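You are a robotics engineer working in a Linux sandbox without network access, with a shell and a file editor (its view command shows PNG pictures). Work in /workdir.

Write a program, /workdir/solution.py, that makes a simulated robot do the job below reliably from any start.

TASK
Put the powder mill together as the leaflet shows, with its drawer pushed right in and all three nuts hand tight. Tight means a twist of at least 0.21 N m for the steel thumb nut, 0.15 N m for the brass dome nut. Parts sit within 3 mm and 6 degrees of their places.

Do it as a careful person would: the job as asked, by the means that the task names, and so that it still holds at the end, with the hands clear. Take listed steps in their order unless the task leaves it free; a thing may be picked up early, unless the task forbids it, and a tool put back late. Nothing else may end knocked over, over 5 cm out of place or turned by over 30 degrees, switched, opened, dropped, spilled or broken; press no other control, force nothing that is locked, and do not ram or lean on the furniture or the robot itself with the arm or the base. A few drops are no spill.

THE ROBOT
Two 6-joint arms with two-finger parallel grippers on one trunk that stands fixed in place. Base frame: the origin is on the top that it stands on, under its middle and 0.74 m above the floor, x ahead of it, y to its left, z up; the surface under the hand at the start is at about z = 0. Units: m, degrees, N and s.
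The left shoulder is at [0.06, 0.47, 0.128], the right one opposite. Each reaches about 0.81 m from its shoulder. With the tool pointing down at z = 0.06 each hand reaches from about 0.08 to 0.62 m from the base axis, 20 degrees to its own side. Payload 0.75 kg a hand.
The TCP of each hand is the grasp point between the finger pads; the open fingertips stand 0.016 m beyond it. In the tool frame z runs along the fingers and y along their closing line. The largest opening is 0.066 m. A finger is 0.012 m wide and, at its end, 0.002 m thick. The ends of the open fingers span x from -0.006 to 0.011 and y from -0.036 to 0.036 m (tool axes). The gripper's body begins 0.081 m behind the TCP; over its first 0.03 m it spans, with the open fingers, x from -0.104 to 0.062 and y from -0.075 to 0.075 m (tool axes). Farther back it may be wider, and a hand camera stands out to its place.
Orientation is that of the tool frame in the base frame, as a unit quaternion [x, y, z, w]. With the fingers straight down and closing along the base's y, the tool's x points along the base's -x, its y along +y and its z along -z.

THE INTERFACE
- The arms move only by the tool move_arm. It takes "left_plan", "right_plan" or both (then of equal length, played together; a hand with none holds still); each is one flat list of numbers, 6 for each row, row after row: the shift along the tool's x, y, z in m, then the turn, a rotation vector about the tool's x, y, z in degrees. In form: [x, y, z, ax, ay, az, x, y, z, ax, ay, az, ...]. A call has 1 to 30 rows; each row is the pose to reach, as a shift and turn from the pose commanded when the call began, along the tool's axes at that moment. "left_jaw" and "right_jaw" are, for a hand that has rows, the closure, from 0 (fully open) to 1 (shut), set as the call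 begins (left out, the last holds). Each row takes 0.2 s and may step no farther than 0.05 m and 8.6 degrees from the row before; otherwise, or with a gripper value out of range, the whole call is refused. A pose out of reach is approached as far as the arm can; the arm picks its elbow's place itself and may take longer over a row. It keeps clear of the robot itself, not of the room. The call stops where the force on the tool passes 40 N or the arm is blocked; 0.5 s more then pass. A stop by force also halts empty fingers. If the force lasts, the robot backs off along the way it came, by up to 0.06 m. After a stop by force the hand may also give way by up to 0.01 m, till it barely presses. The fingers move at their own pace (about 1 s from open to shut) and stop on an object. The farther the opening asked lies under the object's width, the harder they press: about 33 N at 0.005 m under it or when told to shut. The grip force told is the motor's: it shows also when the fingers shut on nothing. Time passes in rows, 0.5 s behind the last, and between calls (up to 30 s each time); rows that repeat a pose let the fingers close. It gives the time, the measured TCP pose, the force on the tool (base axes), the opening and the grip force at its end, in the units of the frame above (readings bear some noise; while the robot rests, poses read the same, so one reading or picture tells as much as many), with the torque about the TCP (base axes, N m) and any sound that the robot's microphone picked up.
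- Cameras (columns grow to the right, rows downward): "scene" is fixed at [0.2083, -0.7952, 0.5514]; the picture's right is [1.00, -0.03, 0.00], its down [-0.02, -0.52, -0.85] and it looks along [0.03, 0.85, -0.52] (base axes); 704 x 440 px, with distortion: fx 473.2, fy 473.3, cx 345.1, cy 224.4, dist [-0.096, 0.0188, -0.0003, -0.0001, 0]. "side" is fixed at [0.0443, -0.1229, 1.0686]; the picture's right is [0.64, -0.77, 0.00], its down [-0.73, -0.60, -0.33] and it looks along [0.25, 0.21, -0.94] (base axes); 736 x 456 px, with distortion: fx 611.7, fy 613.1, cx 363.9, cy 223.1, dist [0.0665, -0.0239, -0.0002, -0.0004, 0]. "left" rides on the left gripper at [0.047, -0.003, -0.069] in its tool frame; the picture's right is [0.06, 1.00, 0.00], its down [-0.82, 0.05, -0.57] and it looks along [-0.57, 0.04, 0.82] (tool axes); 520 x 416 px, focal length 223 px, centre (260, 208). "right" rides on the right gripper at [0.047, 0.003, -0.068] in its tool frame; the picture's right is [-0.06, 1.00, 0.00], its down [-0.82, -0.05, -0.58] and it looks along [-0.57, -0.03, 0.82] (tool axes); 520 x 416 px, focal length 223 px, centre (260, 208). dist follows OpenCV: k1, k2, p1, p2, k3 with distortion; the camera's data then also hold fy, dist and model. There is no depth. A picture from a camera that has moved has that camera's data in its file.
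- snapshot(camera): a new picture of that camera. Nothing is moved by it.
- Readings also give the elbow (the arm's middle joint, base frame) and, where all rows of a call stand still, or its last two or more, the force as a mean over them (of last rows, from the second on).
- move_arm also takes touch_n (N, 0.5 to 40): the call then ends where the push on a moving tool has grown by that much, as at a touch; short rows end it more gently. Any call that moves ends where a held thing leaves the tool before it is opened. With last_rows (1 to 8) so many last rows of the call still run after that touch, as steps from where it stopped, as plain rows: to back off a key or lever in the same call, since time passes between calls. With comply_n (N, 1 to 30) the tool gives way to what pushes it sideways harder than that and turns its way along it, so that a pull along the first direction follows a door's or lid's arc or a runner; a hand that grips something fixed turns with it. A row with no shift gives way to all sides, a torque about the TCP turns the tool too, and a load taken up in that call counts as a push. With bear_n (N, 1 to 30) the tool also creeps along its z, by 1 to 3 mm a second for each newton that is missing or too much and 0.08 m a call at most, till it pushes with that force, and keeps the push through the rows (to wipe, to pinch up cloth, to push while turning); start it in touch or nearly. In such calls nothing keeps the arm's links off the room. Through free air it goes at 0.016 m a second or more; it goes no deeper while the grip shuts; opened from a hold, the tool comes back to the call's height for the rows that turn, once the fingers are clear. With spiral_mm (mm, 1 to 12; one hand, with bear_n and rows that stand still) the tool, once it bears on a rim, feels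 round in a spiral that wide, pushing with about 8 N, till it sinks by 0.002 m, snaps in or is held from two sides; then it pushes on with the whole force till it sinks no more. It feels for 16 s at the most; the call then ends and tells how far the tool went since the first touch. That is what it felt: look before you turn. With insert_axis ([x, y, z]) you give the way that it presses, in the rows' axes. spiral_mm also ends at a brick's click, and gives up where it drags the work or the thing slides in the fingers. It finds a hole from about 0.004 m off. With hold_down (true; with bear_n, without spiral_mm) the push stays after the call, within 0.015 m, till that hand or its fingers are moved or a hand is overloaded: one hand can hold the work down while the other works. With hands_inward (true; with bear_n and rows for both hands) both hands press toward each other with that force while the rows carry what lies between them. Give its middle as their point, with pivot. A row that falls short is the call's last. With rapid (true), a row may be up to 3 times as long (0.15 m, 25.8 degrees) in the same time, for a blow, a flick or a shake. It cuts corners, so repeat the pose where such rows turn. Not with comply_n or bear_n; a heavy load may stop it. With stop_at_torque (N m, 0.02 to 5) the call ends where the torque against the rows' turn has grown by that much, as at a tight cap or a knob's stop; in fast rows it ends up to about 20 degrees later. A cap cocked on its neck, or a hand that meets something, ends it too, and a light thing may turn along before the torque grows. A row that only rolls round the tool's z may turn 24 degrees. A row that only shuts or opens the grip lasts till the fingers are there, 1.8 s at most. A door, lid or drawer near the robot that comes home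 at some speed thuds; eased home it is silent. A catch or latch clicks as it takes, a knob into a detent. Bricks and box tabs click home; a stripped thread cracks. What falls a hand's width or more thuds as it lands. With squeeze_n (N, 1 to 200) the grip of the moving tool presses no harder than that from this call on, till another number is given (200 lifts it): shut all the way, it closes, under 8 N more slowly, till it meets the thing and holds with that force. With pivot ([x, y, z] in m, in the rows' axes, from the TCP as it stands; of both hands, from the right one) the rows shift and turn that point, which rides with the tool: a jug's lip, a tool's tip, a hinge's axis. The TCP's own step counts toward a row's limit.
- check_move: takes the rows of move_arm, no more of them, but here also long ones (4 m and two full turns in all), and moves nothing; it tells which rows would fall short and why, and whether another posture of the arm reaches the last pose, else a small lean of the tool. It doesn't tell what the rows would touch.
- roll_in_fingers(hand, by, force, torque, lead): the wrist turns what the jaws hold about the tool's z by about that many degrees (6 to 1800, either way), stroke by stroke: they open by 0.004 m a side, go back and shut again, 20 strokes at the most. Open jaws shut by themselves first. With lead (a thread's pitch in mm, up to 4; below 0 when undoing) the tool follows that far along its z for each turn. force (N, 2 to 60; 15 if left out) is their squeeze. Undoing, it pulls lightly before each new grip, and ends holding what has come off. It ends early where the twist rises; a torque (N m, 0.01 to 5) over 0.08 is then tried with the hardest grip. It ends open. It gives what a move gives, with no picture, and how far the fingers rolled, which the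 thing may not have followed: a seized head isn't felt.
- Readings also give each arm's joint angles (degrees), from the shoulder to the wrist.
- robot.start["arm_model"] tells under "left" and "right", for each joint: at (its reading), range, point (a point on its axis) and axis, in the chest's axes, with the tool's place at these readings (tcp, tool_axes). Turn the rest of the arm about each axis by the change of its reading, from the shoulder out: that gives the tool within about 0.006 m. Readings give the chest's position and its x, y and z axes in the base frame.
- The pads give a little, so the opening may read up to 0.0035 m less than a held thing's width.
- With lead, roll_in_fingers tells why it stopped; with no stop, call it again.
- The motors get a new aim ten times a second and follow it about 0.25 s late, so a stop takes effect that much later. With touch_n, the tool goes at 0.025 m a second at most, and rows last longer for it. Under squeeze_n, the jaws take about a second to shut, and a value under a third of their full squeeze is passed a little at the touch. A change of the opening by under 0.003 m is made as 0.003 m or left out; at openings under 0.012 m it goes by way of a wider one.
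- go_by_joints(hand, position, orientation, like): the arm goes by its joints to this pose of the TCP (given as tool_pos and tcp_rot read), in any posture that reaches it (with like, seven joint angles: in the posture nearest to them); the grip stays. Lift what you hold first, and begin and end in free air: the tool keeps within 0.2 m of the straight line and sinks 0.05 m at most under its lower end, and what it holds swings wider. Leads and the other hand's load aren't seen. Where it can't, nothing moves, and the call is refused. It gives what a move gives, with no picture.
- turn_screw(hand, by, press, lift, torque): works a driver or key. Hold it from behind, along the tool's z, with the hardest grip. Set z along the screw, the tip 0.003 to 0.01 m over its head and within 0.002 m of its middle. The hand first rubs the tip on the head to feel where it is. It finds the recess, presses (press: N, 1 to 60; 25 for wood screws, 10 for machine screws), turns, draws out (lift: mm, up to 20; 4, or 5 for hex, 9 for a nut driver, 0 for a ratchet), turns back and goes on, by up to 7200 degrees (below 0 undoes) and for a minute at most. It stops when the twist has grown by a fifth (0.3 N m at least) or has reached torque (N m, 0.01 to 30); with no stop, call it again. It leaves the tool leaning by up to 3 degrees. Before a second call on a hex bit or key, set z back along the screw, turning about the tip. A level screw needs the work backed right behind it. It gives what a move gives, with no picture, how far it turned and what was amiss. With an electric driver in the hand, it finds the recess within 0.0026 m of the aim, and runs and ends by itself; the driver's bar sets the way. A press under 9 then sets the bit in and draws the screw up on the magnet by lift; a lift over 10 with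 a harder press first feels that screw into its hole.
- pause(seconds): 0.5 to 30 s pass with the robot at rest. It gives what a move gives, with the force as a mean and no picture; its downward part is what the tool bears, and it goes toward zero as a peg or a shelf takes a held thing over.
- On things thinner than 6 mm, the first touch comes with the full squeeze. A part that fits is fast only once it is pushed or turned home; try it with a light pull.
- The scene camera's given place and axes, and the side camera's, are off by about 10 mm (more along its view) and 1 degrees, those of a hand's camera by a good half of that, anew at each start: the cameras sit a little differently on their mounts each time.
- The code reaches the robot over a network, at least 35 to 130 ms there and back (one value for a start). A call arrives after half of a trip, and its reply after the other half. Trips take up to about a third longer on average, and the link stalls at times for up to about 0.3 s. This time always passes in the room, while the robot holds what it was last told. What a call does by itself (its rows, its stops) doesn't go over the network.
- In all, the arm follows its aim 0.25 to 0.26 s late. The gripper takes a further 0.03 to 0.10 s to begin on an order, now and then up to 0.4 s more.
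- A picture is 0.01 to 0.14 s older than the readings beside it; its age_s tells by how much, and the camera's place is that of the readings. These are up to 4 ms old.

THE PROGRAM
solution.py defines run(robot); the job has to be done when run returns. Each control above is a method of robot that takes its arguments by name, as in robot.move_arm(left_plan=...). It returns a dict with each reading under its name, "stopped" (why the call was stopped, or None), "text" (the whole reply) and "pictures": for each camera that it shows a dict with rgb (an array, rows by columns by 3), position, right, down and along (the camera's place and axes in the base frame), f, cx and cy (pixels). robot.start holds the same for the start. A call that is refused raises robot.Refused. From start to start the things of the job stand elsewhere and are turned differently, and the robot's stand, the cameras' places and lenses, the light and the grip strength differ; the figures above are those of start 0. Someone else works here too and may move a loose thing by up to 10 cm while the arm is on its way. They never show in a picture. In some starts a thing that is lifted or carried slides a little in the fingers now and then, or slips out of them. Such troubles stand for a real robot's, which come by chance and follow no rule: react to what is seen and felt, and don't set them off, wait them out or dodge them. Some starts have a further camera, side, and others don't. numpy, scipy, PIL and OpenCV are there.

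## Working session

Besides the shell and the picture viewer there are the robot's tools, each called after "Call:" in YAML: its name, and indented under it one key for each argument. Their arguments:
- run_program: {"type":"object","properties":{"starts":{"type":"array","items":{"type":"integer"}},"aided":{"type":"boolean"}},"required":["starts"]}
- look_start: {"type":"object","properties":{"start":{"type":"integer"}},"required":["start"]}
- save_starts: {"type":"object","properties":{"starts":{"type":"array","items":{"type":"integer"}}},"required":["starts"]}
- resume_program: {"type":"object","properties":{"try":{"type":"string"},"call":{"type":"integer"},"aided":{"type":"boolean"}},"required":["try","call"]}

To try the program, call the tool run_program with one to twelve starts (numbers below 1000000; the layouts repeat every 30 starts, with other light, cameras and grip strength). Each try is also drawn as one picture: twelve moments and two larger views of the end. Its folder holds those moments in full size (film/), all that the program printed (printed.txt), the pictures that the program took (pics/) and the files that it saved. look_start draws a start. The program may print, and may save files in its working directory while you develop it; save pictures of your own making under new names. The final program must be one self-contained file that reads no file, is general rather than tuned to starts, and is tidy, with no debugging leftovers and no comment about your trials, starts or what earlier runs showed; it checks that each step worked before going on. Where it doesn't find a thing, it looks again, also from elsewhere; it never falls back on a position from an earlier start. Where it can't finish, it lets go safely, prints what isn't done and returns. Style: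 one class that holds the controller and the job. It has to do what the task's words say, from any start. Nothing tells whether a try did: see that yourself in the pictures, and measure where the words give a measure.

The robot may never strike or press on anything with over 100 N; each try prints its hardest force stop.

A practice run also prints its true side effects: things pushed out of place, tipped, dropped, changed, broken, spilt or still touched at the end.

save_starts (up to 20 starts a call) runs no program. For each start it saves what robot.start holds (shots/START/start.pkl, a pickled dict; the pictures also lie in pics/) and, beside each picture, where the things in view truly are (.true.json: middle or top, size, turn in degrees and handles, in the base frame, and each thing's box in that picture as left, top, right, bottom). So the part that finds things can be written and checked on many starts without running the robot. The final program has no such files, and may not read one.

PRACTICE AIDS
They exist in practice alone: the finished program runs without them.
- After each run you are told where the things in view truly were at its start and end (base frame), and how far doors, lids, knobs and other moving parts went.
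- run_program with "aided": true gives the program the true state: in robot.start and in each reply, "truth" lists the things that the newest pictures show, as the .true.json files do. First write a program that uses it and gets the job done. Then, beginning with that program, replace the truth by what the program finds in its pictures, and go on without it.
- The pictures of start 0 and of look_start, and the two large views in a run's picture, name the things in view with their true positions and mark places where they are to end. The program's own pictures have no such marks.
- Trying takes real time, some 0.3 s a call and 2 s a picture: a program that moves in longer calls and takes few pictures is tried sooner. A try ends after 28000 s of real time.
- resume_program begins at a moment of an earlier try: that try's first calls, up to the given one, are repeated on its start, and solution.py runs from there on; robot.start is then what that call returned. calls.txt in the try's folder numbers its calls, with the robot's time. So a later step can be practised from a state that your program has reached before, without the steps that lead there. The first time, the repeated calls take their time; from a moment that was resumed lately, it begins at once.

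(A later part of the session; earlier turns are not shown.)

```bash
cd /workdir; ls; wc -l src/*.py; ls runs | tail -30
```

```text
dev
pics
runs
shots
solution.py
src
start0
tmp
  180 src/10_head.py
  203 src/20_shapes.py
  137 src/30_vision.py
   33 src/35_map.py
  104 src/36_parts.py
  170 src/37_find.py
  225 src/40_state.py
  122 src/50_motion.py
  174 src/60_plan.py
  107 src/65_survey.py
  214 src/70_handle.py
  298 src/80_job.py
 1967 total
041_start94
041_start95
041_start96
041_start97
041_start98
041_start99
042_start105
042_start108
042_start109
042_start110
042_start111
042_start112
042_start113
042_start114
042_start115
042_start116
042_start117
042_start94
043_start118
043_start119
043_start150
043_start151
043_start152
043_start153
043_start155
043_start156
043_start157
043_start158
043_start160
043_start162
```

```bash
cd /workdir; cat src/36_parts.py src/60_plan.py
```

```text
# ---------------------------------------------------------------------------- the parts

ANY_TURN = range(0, 360, 15)
HEX_TURNS = range(0, 360, 60)
LEANS = (0, 10, -10, 20, -20, 30, -30, 40, -40, 50, -50, 60, -60)
FROM_BELOW = (125, -125, 140, -140)


def pinch(point, width, floor, cost=0, flips=(0, 180), leans=LEANS):
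    """A way to hold a part.

    point lies between the pads, width is the thickness there and floor the least height of the
    fingertips, in mm of the part's frame. cost counts against it in planning; flips and leans
    are the turns of the hand about the vertical and about its closing line that suit it.
    """
    return Record(point=np.array(point) * MM, width=width * MM, floor=floor * MM, cost=cost,
                  flips=flips, leans=leans)


def handling(turns, level, entries, *pinches, thread=0, near=3):
    """How a part is put in.

    turns leave it looking the same, and level is the height of its seat in the mill. entries
    are the heights over the seat at which it meets something, thread is the way that it is
    screwed down, and near is the widest gap at which it counts as down, all in mm.
    """
    return Record(turns=turns, level=level * MM, entries=np.array(entries) * MM, pinches=pinches,
                  thread=thread * MM, near=near * MM)


def round_pinches(height, width, floor):
    """A round part is held by its middle, or a little aside where room is tight."""
    return pinch((0, 0, height), width, floor), pinch((2.5, 0, height), width, floor + 1, cost=3)


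HANDLING = {
    'drawer': handling((0,), 7.7, (0,), pinch((-20, 0, 24), 55.4, 12),
                       pinch((-34, 0, 24), 55.4, 12, cost=2), pinch((25, 0, 24), 55.4, 12, cost=2)),
    'ring burr': handling(ANY_TURN, 62, (22, 8), *round_pinches(16, 45, 10),
                          pinch((0, 0, 7), 45.6, -99, leans=FROM_BELOW)),
    'spindle': handling(HEX_TURNS, 50, (36, 12), pinch((0, 0, 119), 10, 113),
                        pinch((3, 0, 56), 12, 38, cost=8, leans=LEANS[7:])),
    'hopper': handling(ANY_TURN, 70, (122, 51, 14), pinch((0, 41.4, 46), 4.5, 39),
                       pinch((0, 0, 7), 54, -99, leans=FROM_BELOW)),
    'bridge bar': handling((0, 180), 130, (61, 47, 27), pinch((0, 0, 6), 22, 2),
                           pinch((28, 0, 6), 22, 2, cost=4), pinch((58, 0, 6), 22, 2, cost=7)),
    'thumb nut': handling(ANY_TURN, 142, (15,), *round_pinches(7, 27.6, 2),
                          pinch((0, 0, 3), 27.6, -99, leans=FROM_BELOW), thread=7),
    'collar': handling(ANY_TURN, 142, (49, 35), *round_pinches(10, 24, 3)),
    'crank': handling((0,), 160, (31, 18), pinch((2, 0, 7), 24.5, 2), pinch((35, 0, 6), 21, 2, cost=3),
                      pinch((75.3, 0, 31), 22, 22, cost=5, flips=range(0, 360, 18))),
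    'dome nut': handling(ANY_TURN, 178, (13,), *round_pinches(7, 25, 2), thread=7, near=1.8),
}
KNOB = pinch((-59, 0, 18.8), 17.4, 5, leans=(22, -22, 30, -30))
LOOSE_PARTS = ('drawer', 'ring burr', 'hopper', 'bridge bar', 'thumb nut 1', 'thumb nut 2', 'collar',
               'crank', 'dome nut')
TIPS = {'ring burr': (91.5, 180), 'spindle': (93.4,), 'hopper': (65, 180, 30),
        'thumb nut': (90,), 'collar': (90,), 'crank': (85, -85), 'dome nut': (90,)}
DRAWER_NOSE = shift(x=43.6 * MM)
DRAWER_OUT, DRAWER_ENTERED, DRAWER_STARTED, DRAWER_HOME = np.array([-107, -88, -68, -8]) * MM
CRANK_POINTS = 210
CRANK_STOP = shift(x=0.072, z=0.186) @ turn('y', -98)
LOOKOUT = shift(x=0.16, z=0.2) @ turn('y', -95)
NUDGES = [np.eye(4)] * 2 + [turn('z', angle) @ shift(x=radius * MM) @ turn('z', -angle)
                            for radius in (1.3, 2.6) for angle in (0, 180, 60, 240, 120, 300)]
TWISTS = [turn('z', way * angle) for angle in range(7, 56, 8) for way in (1, -1)]
STROKE = 160
FIRM_PUSH = 22

# pads is the height of the grip on a nut and step the turn between two readings of the twist.
# These readings are rough, so the twist that is aimed at lies well over the one that is asked.
NUTS = {'thumb nut': Record(pads=11.5 * MM, pitch=1.17 * MM, step=5, aim=0.32, asked=0.21),
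        'dome nut': Record(pads=6 * MM, pitch=1.1 * MM, step=7, aim=0.24, asked=0.15)}
TWIST_MARGIN = 0.025


def kind_of(name):
    return name.rstrip(' 12')


def tipped_rests(kind):
    """The poses in which a part can lie after a fall: first on its side, then upturned or propped."""
    for angle in TIPS.get(kind, ()):
        skin = apply(turn('x', angle), SHAPES[kind].skin)
        yield shift(*-skin.mean(0)[:2], -skin[:, 2].min()) @ turn('x', angle)


def grasp_pose(hold, flip, lean):
    """The pose of the TCP in a part's frame, with the tool leaning about its closing line."""
    grasp = shift(*hold.point) @ turn('z', flip) @ turn('y', lean) @ DOWN @ inverse(PAD)
    lowest = apply(grasp, finger_hull(0, 1, (0, 20)))[:, 2].min()
    return shift(z=max(0, hold.floor - lowest)) @ grasp


def gape(hold):
    """The opening with which the fingers come down round a part."""
    return min(OPENING, hold.width + 15 * MM)


def ajar(hold):
    """The opening with which the fingers let go."""
    return min(OPENING, hold.width + 9 * MM)

    # ------------------------------------------------------------------ planning

    def other(self, arm):
        return self.arms[arm is self.arms[0]]

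    def relief(self, without=None, hand=None):
        """The height map of all that stands on the bench, and of a hand above it."""
        clouds = [apply(self.pose(thing), thing.shape.skin) for thing in self.things.values()
                  if thing is not without and not any(arm.load is thing for arm in self.arms)]
        if hand:
            clouds.append(apply(self.pose(hand), gripper_points(hand.width)))
        points, relief = np.vstack(clouds), self.clutter.copy()
        np.maximum.at(relief, cells(points), points[:, 2].astype(np.float32))
        return relief

    def held(self, arm):
        """The pose of the load in the tool's frame."""
        return arm.load.anchor @ twist(self.state[arm.load.slot])

    def stations(self, arm, joints):
        """Joint waypoints above and around a pose, drawn toward the shoulder where need be."""
        moves = [shift(z=z) for z in (0.02, 0.05, 0.09, 0.14, 0.2, 0.27, 0.35)]
        moves += [turn('z', angle) @ shift(x=x, z=z) @ turn('z', -angle)
                  for angle in range(0, 360, 45) for x, z in ((0.05, 0.005), (0.11, 0.02), (0.08, 0.1))]
        for move in moves:
            tool = move @ arm_links(arm.side, joints)[2]
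            for _ in range(30):
                if arm_joints(arm.side, tool)[2] > EASY_BEND:
                    break
                tool[:2, 3] += 0.015 * (shoulder(arm.side) - tool[:3, 3])[:2]
            station = arm_joints(arm.side, tool)
            if in_range(station) and body_room(arm.side, station) > 0.015:
                yield station

    def route(self, arm, goal, width):
        """The shortest joint path to a goal that keeps the hand and its load off everything."""
        reliefs = grown(self.relief(hand=self.other(arm)))
        points = np.vstack([gripper_points(width), finger_points(arm.width)])
        if arm.load:
            points = np.vstack([points, apply(self.held(arm), arm.load.shape.skin[::7])])
        ends = [self.tool(arm, joints) for joints in (arm.joints, goal)]

        def free(joints, widest):
            tool = self.tool(arm, joints)
            margin = min(widest, *(0.3 * gap(tool, end) for end in ends))
            if margin < 1.5 * MARGINS[0]:
                return True
            moved = apply(tool, points)
            relief = reliefs[np.searchsorted(MARGINS, margin, side='right') - 1]
            return np.all(moved[:, 2] - margin > relief[cells(moved)])

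        stations = [*self.stations(arm, arm.joints), *self.stations(arm, goal)]
        for widest in MARGINS[:0:-1]:
            nodes = np.array([arm.joints, goal, *(joints for joints in stations if free(joints, widest))])
            tools = [self.tool(arm, joints) for joints in nodes]
            length = np.array([[gap(a, b) for a in tools] for b in tools]) + 0.03
            length += MM * np.abs(nodes[:, None] - nodes).max(2)
            checked = set()
            while (before := dijkstra(length, indices=0, return_predecessors=True)[1])[1] >= 0:
                path = [1]
                while path[0] != 0:
                    path.insert(0, before[path[0]])
                for a, b in set(zip(path, path[1:])) - checked:
                    steps = np.linspace(nodes[a], nodes[b], int(length[a, b] / 0.012) + 2)
                    if not all(free(joints, widest) for joints in self.random.permutation(steps)):
                        length[a, b] = length[b, a] = 0
                        break
                    checked.add((a, b))
                else:
                    return np.repeat(nodes[path[1:]], 2, axis=0)[:-1]
        raise Mishap(f'the {arm.name} arm has no free way')

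    def travel(self, arm, tool, width=None, alone=True):
        """Takes the tool to a pose over whatever is in the way; the other arm makes room."""
        if alone and abs(self.other(arm).joints[0]) > 8:
            self.park(self.other(arm))
        self.drive(arm, self.route(arm, self.joints_for(arm, tool), width or arm.width), width)

    def park(self, arm):
        rest = arm_joints(arm.side, shift(0.3, arm.side * SHOULDER[1], 0.28) @ DOWN)
        self.drive(arm, self.route(arm, rest, arm.width))

    def effort(self, arm, tool, lift, reliefs, points):
        """How awkward it is to come down by lift to this pose; infinite where it can't be done."""
        low, high = self.joints_for(arm, tool), self.joints_for(arm, shift(z=lift) @ tool)
        if not (in_range(low) and in_range(high)) or np.abs(high - low).max() > 60:
            return np.inf
        room = clearance(reliefs, apply(tool, points))
        cramped = max(0, 0.025 - body_room(arm.side, low)) if room else np.inf
        if cramped > 0.04:
            return np.inf
        glance = 180 - tilt(tool @ arm.camera.anchor)
        return (0.016 / room + 300 * cramped + max(0, 50 - high[2]) / 20 + max(0, glance - 45) / 15
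                + max(0, 25 - abs(low[4])) / 10 + abs(low[3]) / 100 + abs(low[5]) / 400)

    def grips(self, holds):
        """All the ways to hold a part by these pinches; after mishaps, chance has a say in their cost."""
        return [Record(arm=arm, hold=hold, grasp=grasp_pose(hold, flip, lean),
                       cost=hold.cost + abs(lean) / 20 + self.random.uniform(0, max(0, self.mishaps - 1)))
                for arm in self.arms for hold in holds for flip in hold.flips for lean in hold.leans]

    def easiest(self, grip, poses, lift, reliefs, opening):
        """The least effort of a grip at any of these poses of the part, and which pose that is."""
        points = gripper_points(opening(grip.hold))
        return min((self.effort(grip.arm, pose @ grip.grasp, lift, reliefs, points), k)
                   for k, pose in enumerate(poses))

    def rate_grips(self, part, seats, lift, holds):
        """The grips, each with its effort of taking the part and of coming down on the best seat."""
        reliefs, grips = grown(self.relief(without=part)), self.grips(holds)
        turns = HANDLING[part.kind].turns
        lying = [self.pose(part) @ turn('z', angle) for angle in turns]
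        for grip in grips:
            grip.take, which = self.easiest(grip, lying, 0.04, reliefs, gape)
            grip.turn = turns[which]
            grip.put, grip.seat = self.easiest(grip, seats, lift, reliefs, ajar) if seats else (0, None)
            grip.put += 2 * grip.hold.cost
        return grips

    def upside_down(self, part):
        return part.kind in TIPS and tilt(self.pose(part)) > 120

    def free_spots(self, part, origin):
        """Poses at which a part would stand well apart from everything, the nearest first.

        A part that is upside down can only be turned as far as its side in one grip.
        """
        relief = self.relief(without=part)
        relief[cells(apply(self.pose(self.things['mill']), DOORWAY))] = 1
        taken, turns = cv2.dilate(relief, disc(0.035)) > 0, HANDLING[part.kind].turns
        rests = [turn('z', angle) for angle in range(0, 360 // len(turns), 30)]
        if self.upside_down(part):
            side = next(tipped_rests(part.kind))
            rests = [turn('z', angle) @ side for angle in range(0, 360, 60)]
        spots = [shift(x, y) @ rest for x in np.arange(0.14, 0.47, 0.04)
                 for y in np.arange(-0.44, 0.45, 0.04) for rest in rests]
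        return sorted((spot for spot in spots if not taken[cells(apply(spot, part.shape.skin[::5]))].any()),
                      key=lambda spot: np.linalg.norm(spot[:3, 3] - origin))

    def plan_relay(self, part, grips, onward=True):
        """The best grip and spot for moving a part on the bench, with the effort of going on."""
        def best_few(effort):
            usable = sorted((grip for grip in grips if effort(grip) < np.inf), key=effort)
            return [grip for arm in self.arms for grip in [grip for grip in usable if grip.arm is arm][:4]]

        def least(few, effort, poses, opening):
            options = [(*self.easiest(grip, poses, 0.04, reliefs, opening), grip) for grip in few]
            return min(((effort(grip) + there, k, grip) for there, k, grip in options),
                       key=lambda option: option[0], default=(np.inf, 0, None))

        def taking(grip):
            return grip.cost + grip.take

        def putting(grip):
            return grip.cost + grip.put

        reliefs, origin = grown(self.relief(without=part)), self.pose(part)[:3, 3]
        takers, putters, best = best_few(taking), best_few(putting), Record(cost=np.inf)
        if not (takers and putters):
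            return best
        floor = min(map(taking, takers)) + 0.8 + onward * (min(map(putting, putters)) + 0.8)
        turns = HANDLING[part.kind].turns
        for spot in self.free_spots(part, origin):
            way = 5 * np.linalg.norm(spot[:3, 3] - origin)
            if floor + way > best.cost:
                break
            poses = [spot @ turn('z', angle) for angle in turns[::1 + len(turns) // 20]]
            cost, which, grip = least(takers, taking, poses, ajar)
            if onward and cost < best.cost:
                cost += least(putters, putting, poses, gape)[0]
            if cost + way < best.cost:
                best = Record(cost=cost + way, grip=grip, spot=poses[which])
        return best
```

```bash
cd /workdir; cat src/65_survey.py src/70_handle.py
```

```text
    # ------------------------------------------------------------------ looking over the bench

    def tour(self):
        """Pictures of the whole bench by both hands, each time from somewhat different places.

        Where a second look hasn't helped, the hands also go farther out.
        """
        ahead, aside, spin = self.random.uniform(-1, 1, 3) * [0.02, 0.02, 10]
        pictures = []
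        for arm in sorted(self.arms, key=lambda arm: -abs(arm.joints[0])):
            for x, y, z, inward, lean in VIEWS + FAR_VIEWS * (self.mishaps > 1 and 'mill' in self.things):
                view = shift(x + ahead, arm.side * y + aside, z) @ turn('z', spin - arm.side * inward)
                self.travel(arm, self.within_reach(arm, view @ turn('y', -lean) @ DOWN), OPENING)
                pictures.append(self.look(arm))
        return pictures

    def cover(self, pictures, things):
        """Blanks things in pictures, so that a search doesn't mistake them for something else."""
        for picture, thing in itertools.product(pictures, things):
            pose = inverse(picture.camera) @ self.pose(thing)
            for solid in thing.shape.solids:
                blank(picture.free, picture, apply(pose, np.vstack(solid.skin)[::7]))

    def locate(self, names, pictures):
        """Gives each of these things the place that suits it best. Returns those not seen.

        The part that a hand last went for may have fallen over.
        """
        kinds, places = [kind_of(name) for name in names], []
        looks = [(kind, LOOKS[kind]) for kind in dict.fromkeys(kinds) if kind != 'spindle']
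        if self.sought in names:
            self.upset.add(kind_of(self.sought))
            looks += [(kind_of(self.sought), look) for look in tipped_looks(kind_of(self.sought))]
        for kind, look in looks:
            for score, pose in candidates(kind, look, 4 if tilt(look.rest) else 10, pictures, self.random):
                middle = apply(pose, SHAPES[kind].skin.mean(0))[:2]
                near = [place for place in places if np.linalg.norm(place.at - middle) < 0.018]
                if not near:
                    places.append(Record(at=middle, scores={}, poses={}))
                place = near[0] if near else places[-1]
                if score > place.scores.get(kind, 0) and not self.clutter[cells(middle)]:
                    place.scores[kind], place.poses[kind] = score, pose
        table = np.array([[place.scores.get(kind, 0) for place in places] for kind in kinds])
        missing = list(names)
        for row, column in zip(*linear_sum_assignment(table, maximize=True)):
            if table[row, column] > 0.08:
                self.add_thing(names[row], kinds[row], places[column].poses[kinds[row]])
                missing.remove(names[row])
        return missing

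    def calibrate(self, pictures):
        """Finds the mill, and from it the errors of both arms."""
        state, cov = self.state.copy(), self.cov.copy()
        for pose, _ in best_matches(*match_map('mill', LOOKS['mill'], pictures), 3, 0.02):
            mill = self.add_thing('mill', 'mill', pose, spread(15, 15, 0, 0, 0, 4))
            fitted = []
            for picture in pictures:
                self.age_slack(picture)
                fitted += [picture.arm.name] if self.find(mill, picture, 0.4) else []
            if len(fitted) >= 6 and all(fitted.count(name) >= 2 for name in SIDES):
                break
            self.state, self.cov = state.copy(), cov.copy()
            del self.things['mill']
        else:
            raise Mishap('not seen: the mill')
        for picture in pictures:
            self.age_slack(picture)
            self.find(mill, picture)
            picture.camera = self.pose(picture.arm.camera, picture)

    def spindle_stand(self):
        """The pose of the spindle in its stand."""
        x, y, _ = self.pose(self.things['stand'])[:3, 3]
        return shift(x, y, 7.5 * MM) @ turn('z', heading(self.pose(self.things['mill'])) + 90)

    def survey(self):
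        """Finds the mill, the leaflets, the parts and whatever else stands on the bench."""
        pictures = self.tour()
        if 'mill' not in self.things:
            self.calibrate(pictures)
        leaflets = candidates('leaflet', LOOKS['leaflet'], 4, pictures, self.random)
        for number, (score, pose) in enumerate(leaflets):
            if score > 0.22:
                self.add_thing(f'leaflet {number}', 'leaflet', pose)
        self.cover(pictures, [thing for thing in self.things.values()
                              if thing.kind in ('trunk', 'mill', 'leaflet')])
        missing = self.locate(['stand', *LOOSE_PARTS], pictures)
        if missing:
            raise Mishap('not seen: ' + ', '.join(missing))
        self.add_thing('spindle', 'spindle', self.spindle_stand())
        self.cover(pictures, self.things.values())
        self.clutter = clutter_map(pictures, cv2.dilate(self.relief(), disc(0.025)) > 0)

    def search(self):
        """Looks over the bench again for the parts that aren't in the mill yet."""
        names = [part.name for part in self.loose_parts()] if 'spindle' in self.things else []
        if not names:
            return
        pictures, spindle = self.tour(), self.things['spindle']
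        if self.sought == 'spindle':
            doubt, stands = spread(1.5, 1.5, 0, 1, 1, 0), [self.spindle_stand(), self.seat('spindle')]
            fits = [verify('spindle', pose, doubt, pictures, self.random)[0] for pose in stands]
            self.attach(spindle, None, stands[np.argmax(fits)])
            names += ['spindle'] * bool(max(fits) < 0.4)
        self.cover(pictures, [thing for name, thing in self.things.items() if name not in names])
        self.locate(names, pictures)

    # ------------------------------------------------------------------ taking and putting

    def see(self, arm, part, moved, least):
        """Whether a new picture shows the part about where it is thought to be."""
        return self.find(part, self.look(arm), least, moved, (1, 3))

    def take(self, part, grip):
        """Comes down round a part, correcting by pictures, and shuts the fingers on it."""
        def over(lift):
            return shift(z=lift) @ self.pose(part) @ grip.grasp

        arm, hold, self.sought = grip.arm, grip.hold, part.name
        self.attach(part, None, self.pose(part) @ turn('z', grip.turn))
        skin, tipped = apply(self.pose(part), part.shape.skin), tilt(self.pose(part)) > 15
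        yaws = tipped or len(HANDLING[part.kind].turns) < 3
        above = min(skin[:, 2].max() - apply(over(0), FINGERTIP * UP)[2], 0.022) + 6 * MM
        doubt = spread_of(shift(*-skin.mean(0)) @ self.pose(part),
                          spread(1, 1, tipped / 2, tipped, tipped, yaws))
        astray = 3 if tipped or part.name in LOOSE_PARTS else 1.2
        self.travel(arm, self.within_reach(arm, over(above + 0.022)), gape(hold))
        for lift, error, least in ((above, astray, 0.35), (0, 0.5, 0.28)):
            if not self.see(arm, part, error ** 2 * doubt, least - 0.025 * min(self.mishaps, 4)):
                raise Mishap(f'the {part.name} is not where it was')
            self.settle(arm, over(lift), 1.2 * MM, stride=0.012 if lift else 0.006)
        lying = self.pose(part)
        self.set_jaws(arm, 0)
        if not max(0.3 * MM, hold.width - 5 * MM) < arm.width < hold.width + 3 * MM:
            raise Mishap(f'the fingers missed the {part.name}')
        tool = self.pose(arm)
        across = apply(inverse(tool) @ lying, hold.point)[1]
        self.attach(part, arm, tool @ shift(y=-across) @ inverse(tool) @ lying,
                    spread(0.8, 0.8, 0.8, 1.5, 1.5, 1.5 * yaws))
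        arm.load, arm.hold, arm.watcher = part, hold, None

    def carry(self, arm, pose):
        """The pose of the tool that brings its load to this pose."""
        return pose @ inverse(self.held(arm))

    def offset(self, part, seat):
        """The twist from a seat to where the part is."""
        return untwist(inverse(seat) @ self.pose(part))

    def check_load(self, arm):
        """Finds the load between the fingers, where it may have slid or swung."""
        slid = spread_of(inverse(PAD) @ self.held(arm), spread(0.7, 0.1, 0.7, 0.4, 2, 0.4))
        if arm.watcher and self.find(arm.load, self.look(arm.watcher), 0.4, slid, (0.5, 2, 7)):
            self.find(arm.load, self.look(arm), 0.4)
        else:
            self.find(arm.load, self.look(arm), 0.3, slid, (0.5, 2, 7))

    def shows_underside(self, arm):
        """Whether the thumb nut in the fingers is upside down, which can't be told from afar."""
        nut, picture, fits = arm.load, self.look(arm), []
        anchors = nut.anchor, nut.anchor @ shift(z=nut.shape.skin[:, 2].max()) @ DOWN
        for anchor in anchors:
            nut.anchor = anchor
            fits.append(self.fit(nut, picture, FIXED).agreement)
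        nut.anchor = anchors[np.argmax(fits)]
        return self.upside_down(nut)

    def post_watcher(self, arm):
        """Brings the other hand's camera to where it sees the load swing, if it can get there."""
        watcher, reliefs = self.other(arm), grown(self.relief(hand=arm))
        posts = [shift(*self.pose(arm.load)[:2, 3]) @ turn('z', watcher.side * angle) @ LOOKOUT
                 for angle in range(50, 170, 10)]
        costs = [self.effort(watcher, post, 0, reliefs, gripper_points(OPENING))
                 - 4 * abs(post[:3, 2] @ self.pose(arm)[:3, 1]) for post in posts]
        if min(costs) < np.inf:
            self.travel(watcher, posts[np.argmin(costs)], OPENING, alone=False)
            arm.watcher = watcher

    def back_out(self, arm):
        """Draws the drawer that a hand holds out of its opening."""
        seat = self.seat('drawer')
        way = DRAWER_OUT - self.offset(arm.load, seat)[0]
        self.slide(arm, shift(*way * seat[:3, 0]) @ self.pose(arm), 3 * MM, free=False)

    def lift(self, arm):
        """Raises the load off the bench, or clear of what it is threaded on in the mill."""
        part, rise = arm.load, 0.03
        off = self.offset(part, self.seat(part.name))
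        if part.kind == 'drawer' and np.linalg.norm(off[:2] * [1, 4]) < -DRAWER_OUT:
            self.back_out(arm)
        elif np.linalg.norm(off[:2]) < 0.02:
            rise = HANDLING[part.kind].entries[0] + 0.012 - off[2]
        if rise > 0:
            self.slide(arm, shift(z=rise) @ self.pose(arm))
        if part.kind != 'spindle':
            self.check_load(arm)

    def bring(self, arm, seat, entries):
        """Takes the load over a seat and lines it up anew above each entry."""
        self.travel(arm, self.carry(arm, shift(z=entries[0] + 0.012) @ seat()))
        arm.watcher = None
        if arm.load.kind == 'spindle':
            self.post_watcher(arm)
        self.check_load(arm)
        for entry in entries:
            self.line_up(arm, lambda: shift(z=entry + 4 * MM) @ seat())

    def line_up(self, arm, place):
        """Holds the load at a place until a picture no longer shows it to be off."""
        for _ in range(3):
            self.settle(arm, self.carry(arm, place()), 0.7 * MM, self.held(arm)[:3, 3])
            self.check_load(arm)
            off = self.offset(arm.load, place())
            if np.linalg.norm(off[:2]) < 1.3 * MM and np.linalg.norm(off[3:]) < 3:
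                break

    def press(self, arm, seat, way=-UP, push=5 * MM):
        """Moves the load one way to a pose and by push beyond, or until something stops it.

        Returns how far short of the pose it is.
        """
        left = goal = way @ (seat - self.pose(arm.load))[:3, 3]
        while goal > -push and left - goal < max(push, 5.5 * MM):
            goal = max(goal - 4 * MM, -push)
            tool = self.carry(arm, shift(*-goal * way) @ seat)
            if way[2] < -0.9:
                self.creep(arm, tool, self.held(arm)[:3, 3], free=False)
            else:
                self.slide(arm, tool, 2.5 * MM, free=False)
            left = way @ (seat - self.pose(arm.load))[:3, 3]
            if left - goal > 2.5 * MM and -way[2] * arm.force[2] > FIRM_PUSH:
                break
        return left

    def lower(self, arm, seat, near, tries=NUDGES, push=5 * MM):
        """Lowers the load on to its seat; where it catches, backs off and tries a little aside.

        A small gap that outlasts many tries is more likely misjudged than real.
        """
        left = None
        for count, aside in enumerate(tries):
            if count:
                self.slide(arm, shift(z=4 * MM) @ self.pose(arm), free=False)
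                self.check_load(arm)
                self.line_up(arm, lambda: seat() @ aside @ shift(z=left + 4 * MM))
            left = self.press(arm, seat() @ aside, push=push)
            self.check_load(arm)
            left = min(left, self.offset(arm.load, seat())[2])
            if left < near * min(1 + count / 20, 1.5):
                return
        raise Mishap(f'the {arm.load.name} does not go down')

    def let_go(self, arm):
        part, arm.load = arm.load, None
        self.attach(part, None, self.pose(part))
        return part

    def lose_load(self, arm):
        """Notes where to look first for a load that has slipped: on its seat, if it was over that."""
        part = self.let_go(arm)
        seat = self.seat(part.name) @ shift(z=HANDLING[part.kind].thread)
        off = self.offset(part, seat)
        if np.linalg.norm(off[:2]) < 0.01:
            self.attach(part, self.things['mill'], seat @ turn('z', off[5]))
        elif part.kind == 'spindle':
            self.attach(part, None, self.spindle_stand())
        raise Mishap(f'the {part.name} slipped out of the fingers')

    def release(self, arm):
        self.let_go(arm)
        self.set_jaws(arm, ajar(arm.hold))
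        self.rise(arm, 0.035)

    def set_down(self, arm, spot):
        """Puts the load on a free spot of the bench."""
        part = arm.load
        self.bring(arm, lambda: spot, [0.013])
        self.lower(arm, lambda: spot, 8 * MM, push=2 * MM)
        self.release(arm)
        self.attach(part, None, spot)

    def move_on_bench(self, part, relay):
        self.take(part, relay.grip)
        self.lift(relay.grip.arm)
        self.set_down(relay.grip.arm, relay.spot)

    def set_aside(self, part):
        """Moves a part to a free spot, if it can be taken. Returns whether it could."""
        relay = self.plan_relay(part, self.rate_grips(part, [], 0, HANDLING[part.kind].pinches), onward=False)
        if relay.cost < np.inf:
            self.move_on_bench(part, relay)
        return relay.cost < np.inf

    def loose_parts(self):
        return [self.things[name] for name in LOOSE_PARTS if self.things[name].parent is None]

    def fetch(self, part, seats):
        """Takes a part with a grip that suits one of the seats, moving things first if need be."""
        way = HANDLING[part.kind]
        for _ in range(4):
            if self.upside_down(part):
                self.set_aside(part)
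            grips = self.rate_grips(part, seats, way.entries[0] + 0.012, way.pinches)
            grip = min(grips, key=lambda grip: grip.cost + grip.take + grip.put)
            cost = grip.cost + grip.take + grip.put
            relay = self.plan_relay(part, grips) if cost > 7 and part.name in LOOSE_PARTS else None
            if relay and relay.cost + 1.5 < cost:
                self.move_on_bench(part, relay)
            elif cost < np.inf:
                self.take(part, grip)
                if not (part.kind in self.upset & {'thumb nut'} and self.shows_underside(grip.arm)):
                    self.lift(grip.arm)
                    return grip
                self.release(grip.arm)
            else:
                near = [other for other in self.loose_parts() if other is not part
                        and np.linalg.norm(self.offset(other, self.pose(part))[:3]) < 0.13]
                if not any(self.set_aside(other) for other in self.random.permutation(near)):
                    break
        raise Mishap(f'there is no way to take the {part.name}')
```

```bash
cd /workdir; cat src/80_job.py
```

```text
    # ------------------------------------------------------------------ the steps

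    def seat(self, name):
        """Where a part belongs in the mill."""
        side = {'thumb nut 1': 1, 'thumb nut 2': -1}.get(name, 0)
        return (self.pose(self.things['mill']) @ shift(0, side * POST * MM, HANDLING[kind_of(name)].level)
                @ turn('z', 90 if name == 'bridge bar' else 0))

    def confirm(self, arm, part, seat):
        """Checks by a picture that a part lies on its seat; from then on it belongs to the mill."""
        mill, yaws = self.things['mill'], 2 * (len(HANDLING[part.kind].turns) < 3)
        turned = turn('z', self.offset(part, seat())[5])
        for _ in range(3):
            self.attach(part, mill, seat() @ turned)
            seen = self.see(arm, part, spread(0.8, 0.8, 1, 1, 1, yaws), 0.3)
            off = self.offset(part, seat())
            if seen and np.linalg.norm(off[:3]) < 3 * MM and tilt(self.pose(part)) < 6:
                return self.attach(part, mill, seat() @ turn('z', off[5]))
            self.rise(arm, 0.015)
            self.roll(arm, -15 * np.sign(self.wound(arm)))
        self.attach(part, mill if seen else None, self.pose(part))
        raise Mishap(f'the {part.name} is not on its seat')

    def twists(self, grip, seat):
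        """The turns of the crank over its seat, to find the spindle's flats, that the arm can make."""
        reliefs = grown(self.relief())
        return [aside for aside in TWISTS
                if self.easiest(grip, [seat @ aside], 0.02, reliefs, ajar)[0] < np.inf]

    def put_in(self, name):
        """Takes a part and lowers it on to its seat, or on to the start of its thread."""
        def seat(angle):
            return self.seat(name) @ shift(z=way.thread) @ turn('z', angle)

        part, way, keyed = self.things[name], HANDLING[kind_of(name)], name == 'crank'
        flats = heading(inverse(self.seat(name)) @ self.pose(self.things['spindle']))
        angles = flats + np.array(HEX_TURNS) if keyed else way.turns
        grip = self.fetch(part, [seat(angle) for angle in angles])
        place = functools.partial(seat, angles[grip.seat])
        self.bring(grip.arm, place, way.entries - way.thread)
        self.lower(grip.arm, place, way.near, NUDGES[:8] + self.twists(grip, place()) if keyed else NUDGES)
        self.release(grip.arm)
        self.confirm(grip.arm.watcher or grip.arm, part, place)

    def clear_doorway(self):
        """Moves aside the parts that stand where the drawer has to pass."""
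        for part in self.loose_parts():
            points = apply(inverse(self.pose(self.things['mill'])) @ self.pose(part), part.shape.skin)
            inside = (points > DOORWAY.min(0)) & (points < DOORWAY.max(0))
            if part.kind != 'drawer' and inside[:, :2].all(1).any() and not self.set_aside(part):
                raise Mishap(f'the {part.name} is in the way of the drawer')

    def start_drawer(self):
        """Slides the drawer, nose down on the mill's foot, a little way into its opening."""
        def seat(x, sunk=0, dip=5):
            dipped = DRAWER_NOSE @ turn('y', dip) @ inverse(DRAWER_NOSE)
            return self.seat('drawer') @ shift(x, 0, -sunk) @ dipped

        drawer, inward = self.things['drawer'], self.seat('drawer')[:3, 0]
        self.clear_doorway()
        arm = self.fetch(drawer, [seat(DRAWER_STARTED, dip=0)]).arm
        self.bring(arm, lambda: seat(DRAWER_OUT), [0])
        for sunk in (1.5 * MM, 3 * MM, 0, 4.5 * MM):
            self.press(arm, seat(DRAWER_OUT), push=sunk)
            if self.press(arm, seat(DRAWER_ENTERED, sunk), inward, 0) < 5 * MM:
                self.slide(arm, self.carry(arm, seat(DRAWER_ENTERED, dip=1)), 3 * MM, free=False)
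                self.press(arm, seat(DRAWER_STARTED, dip=1), inward, 0)
            self.check_load(arm)
            reached = self.offset(drawer, self.seat('drawer'))
            if reached[0] > DRAWER_ENTERED:
                self.release(arm)
                level = twist(reached * [1, 1, 0, 0, 0, 1])
                return self.attach(drawer, self.things['mill'], self.seat('drawer') @ level)
            self.back_out(arm)
            self.line_up(arm, lambda: seat(DRAWER_OUT, -4 * MM))
        raise Mishap('the drawer catches at the opening')

    def shut_drawer(self):
        """Takes the drawer by its knob and guides it right in. After a mishap it stays in the mill."""
        def home():
            return self.seat('drawer') @ shift(x=DRAWER_HOME)

        drawer = self.things['drawer']
        grip = min(self.rate_grips(drawer, [home() @ shift(x=-6 * MM)], 0.04, [KNOB]),
                   key=lambda grip: grip.cost + grip.take + grip.put)
        if grip.take + grip.put == np.inf:
            raise Mishap("the drawer's knob is out of reach")
        try:
            self.take(drawer, grip)
            self.check_load(grip.arm)
            for push in (7 * MM, 13 * MM):
                if self.press(grip.arm, home(), home()[:3, 0], push) < 5 * MM:
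                    break
            self.release(grip.arm)
            self.confirm(grip.arm, drawer, home)
        finally:
            grip.arm.load = None
            self.attach(drawer, self.things['mill'], self.pose(drawer))

    # ------------------------------------------------------------------ the nuts

    def over_nut(self, arm, name, height, wound=-STROKE):
        """The tool's pose for turning a nut that stands this far over its seat."""
        centre = apply(self.seat(name), np.array([0, 0, height + NUTS[kind_of(name)].pads]))
        joints = self.joints_for(arm, self.within_reach(arm, shift(*centre) @ DOWN @ shift(z=-PAD[2, 3])))
        return self.tool(arm, np.r_[joints[:5], -arm.side * wound]) @ shift(x=-1.5 * MM)

    def wound(self, arm):
        """How far the hand is turned clockwise from the middle of its range."""
        return -arm.side * arm.joints[5]

    def grip_nut(self, arm, name, height, wound=-STROKE):
        """Winds the open hand back over a nut, shuts the fingers on it and bears down lightly."""
        hold = HANDLING[kind_of(name)].pinches[0]
        aside = (self.over_nut(arm, name, height, self.wound(arm)) - self.pose(arm))[:3, 3]
        if np.linalg.norm([*aside[:2], max(0, aside[2])]) > 3 * MM:
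            self.settle(arm, shift(*aside[:2], max(0, aside[2])) @ self.pose(arm), 1.5 * MM)
        if self.roll(arm, wound - self.wound(arm), stop_at_torque=0.3)['stopped']:
            raise Mishap(f'the fingers catch beside the {name}')
        self.look(arm)
        self.settle(arm, self.over_nut(arm, name, height, wound), point=PAD[:3, 3], stride=0.006)
        self.set_jaws(arm, 0)
        if abs(arm.width + 1.5 * MM - hold.width) > 3.5 * MM:
            raise Mishap(f'the fingers missed the {name}')
        self.creep(arm, shift(z=-1 * MM) @ self.pose(arm), PAD[:3, 3], free=False)

    def twist_felt(self, arm, reply):
        """The torque against a clockwise turn of the hand."""
        return -np.dot(reply[arm.name + '_moment'], self.pose(arm)[:3, 2])

    def draw_up(self, arm, nut, idle):
        """Turns a snug nut on in small steps, to the twist aimed at or until the fingers slip.

        idle is the twist that reads when the nut turns freely. Returns the two highest twists.
        """
        twists, width, place = [0, 0], arm.width, self.pose(arm)[:3, 3]
        while self.wound(arm) < STROKE and np.mean(twists[-2:]) < nut.aim and len(twists) < 14:
            twists.append(self.twist_felt(arm, self.roll(arm, nut.step, step=3, rest=3)) - idle)
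            if abs(arm.width - width) > 1 * MM or np.linalg.norm(self.pose(arm)[:3, 3] - place) > 2.5 * MM:
                break
        return sorted(twists)[-2:]

    def reach_nut(self, name, height):
        """Brings the nearer hand, ajar, above a nut. Returns its arm."""
        arm = min(self.arms, key=lambda arm: np.linalg.norm(self.seat(name)[:3, 3] - shoulder(arm.side)))
        above = self.within_reach(arm, shift(z=0.025) @ self.over_nut(arm, name, height))
        self.travel(arm, above, ajar(HANDLING[kind_of(name)].pinches[0]))
        return arm

    def crank_direction(self, arm):
        """Finds which way the crank points, in the mill's frame."""
        def agreement(angle):
            pose = inverse(picture.camera) @ self.seat('crank') @ turn('z', angle)
            points, normals = visible_edges(picture, crank.shape, pose, others)
            if not len(points):
                return 0
            along = sample(picture.coarse, project(picture, apply(pose, points))[None])[0]
            return np.sum(along * doubled(normals)) / (len(points) + 40)

        crank = self.things['crank']
        for _ in range(3):
            picture = self.look(arm)
            others = self.scene(picture, crank)
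            angle = max(range(0, 360, 3), key=agreement)
            self.attach(crank, self.things['mill'], self.seat('crank') @ turn('z', angle))
            if self.find(crank, picture, 0.45, spread(0.5, 0.5, 0.7, 1, 1.5, 2)):
                return heading(inverse(self.seat('crank')) @ self.pose(crank))
            self.roll(arm, -70 if self.wound(arm) > 0 else 70)
        raise Mishap('the crank is not seen')

    def block_crank(self, arm):
        """Holds the shut fingers in the crank's way, so that the spindle can't turn along."""
        crank, angles = heading(self.pose(self.things['crank'])), arm.side * np.array([95, 115, 75])
        angle = next(angle for angle in angles if abs(wrapped(angle - crank)) > 19.9)
        stop = shift(*self.pose(self.things['mill'])[:2, 3]) @ turn('z', angle) @ CRANK_STOP
        self.travel(arm, stop @ shift(z=-0.1), 0, alone=False)
        self.look(arm)
        self.settle(arm, stop, 2 * MM)

    def tighten(self, name):
        """Screws a nut down stroke by stroke, until it has borne the twist in four readings."""
        part, nut, hold = self.things[name], NUTS[kind_of(name)], HANDLING[kind_of(name)].pinches[0]
        if part.parent is None:
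            self.put_in(name)
        height, idle, borne = self.offset(part, self.seat(name))[2], [], []
        arm = self.reach_nut(name, height)
        if self.mishaps:
            self.confirm(arm, part, lambda: self.seat(name) @ shift(z=height))
        if name == 'dome nut':
            self.crank_direction(arm)
            self.block_crank(self.other(arm))
        while sum(felt > nut.asked + TWIST_MARGIN / (1 + self.mishaps) for felt in borne) < 4:
            if len(idle) > 14 or len(borne) > 30:
                raise Mishap(f'the {name} does not get tight')
            self.grip_nut(arm, name, height)
            start = self.wound(arm)
            reply = self.roll(arm, STROKE - start, step=16, stop_at_torque=0.1)
            height = max(0, height - nut.pitch * (self.wound(arm) - start) / 360)
            self.attach(part, self.things['mill'], self.seat(name) @ shift(z=height))
            if reply['stopped']:
                borne += self.draw_up(arm, nut, np.median(idle or [0.05]))
            else:
                idle, borne = [*idle, self.twist_felt(arm, reply)], []
            self.set_jaws(arm, ajar(hold))
        if name == 'dome nut':
            self.slide(self.other(arm), self.pose(self.other(arm)) @ shift(z=-0.1))
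        self.rise(arm, 0.03)
        self.confirm(arm, part, lambda: self.seat(name))

    def point_crank(self):
        """Turns the crank, by the tight dome nut, to the direction that the leaflet shows."""
        arm = self.reach_nut('dome nut', 0)
        for _ in range(4):
            way = (self.crank_direction(arm) - CRANK_POINTS + 40) % 360 - 40
            if abs(way) < 2.5:
                return
            self.grip_nut(arm, 'dome nut', 0, -way / 2)
            self.roll(arm, way, step=11)
            self.set_jaws(arm, ajar(HANDLING['dome nut'].pinches[0]))
            self.rise(arm, 0.025)
        raise Mishap('the crank does not point the right way')

    # ------------------------------------------------------------------ the whole job

    def prepare(self):
        """Finds where each camera sits on its gripper."""
        self.ease_off(self.arms)
        for arm in self.arms:
            self.calibrate_mount(arm)

    def free_hands(self):
        """Puts down what the hands hold and draws them back."""
        self.ease_off(self.arms)
        for arm in self.arms:
            if arm.load:
                self.lift(arm)
                self.set_down(arm, self.spot_for_load(arm))
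            elif self.pose(arm)[2, 3] < 0.26:
                self.set_jaws(arm, min(OPENING, arm.width + 9 * MM))
                self.slide(arm, self.within_reach(arm, self.pose(arm) @ shift(z=-0.04)))

    def spot_for_load(self, arm):
        """The free spot on which a hand most easily puts down what it holds."""
        part, reliefs = arm.load, grown(self.relief())
        grip = Record(arm=arm, hold=arm.hold, grasp=inverse(self.held(arm)))
        if part.kind == 'spindle':
            spots = [self.spindle_stand() @ turn('z', angle) for angle in HEX_TURNS]
        else:
            spots = [spot @ turn('z', angle) for spot in self.free_spots(part, np.zeros(3))
                     for angle in HANDLING[part.kind].turns[::3]]
        effort, which = self.easiest(grip, shift(z=5 * MM) @ spots, 0.04, reliefs, ajar)
        if effort == np.inf:
            raise Mishap(f'there is no room to put down the {part.name}')
        return spots[which]

    def steps(self):
        def put(name):
            return f'put in the {name}', lambda: self.put_in(name)

        def tighten(name):
            return f'tighten the {name}', lambda: self.tighten(name)

        return [('find the cameras', self.prepare), ('look over the bench', self.survey),
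                ('start the drawer', self.start_drawer), ('push the drawer in', self.shut_drawer),
                put('ring burr'), put('spindle'), put('hopper'), put('bridge bar'),
                put('thumb nut 1'), put('thumb nut 2'), tighten('thumb nut 1'), tighten('thumb nut 2'),
                put('collar'), put('crank'), put('dome nut'), tighten('dome nut'),
                ('turn the crank to its place', self.point_crank),
                ('clear the hands', lambda: [self.park(arm) for arm in self.arms])]

    def attempt(self, title, step):
        """Does a step; after a mishap, frees the hands, looks round and tries again."""
        self.mishaps = 0
        while self.mishaps < 9:
            try:
                if self.mishaps:
                    self.free_hands()
                    self.search()
                step()
                return True
            except (Mishap, self.robot.Refused) as mishap:
                print(f'{title}: {mishap}')
                self.mishaps += 1
        return False

    def run(self):
        steps = self.steps()
        while steps and self.attempt(*steps[0]):
            del steps[0]
        if steps:
            self.attempt('let go', self.free_hands)
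            print('Not done: ' + '; '.join(title for title, _ in steps))
        else:
            print('The mill is put together.')


def run(robot):
    MillAssembly(robot).run()
```

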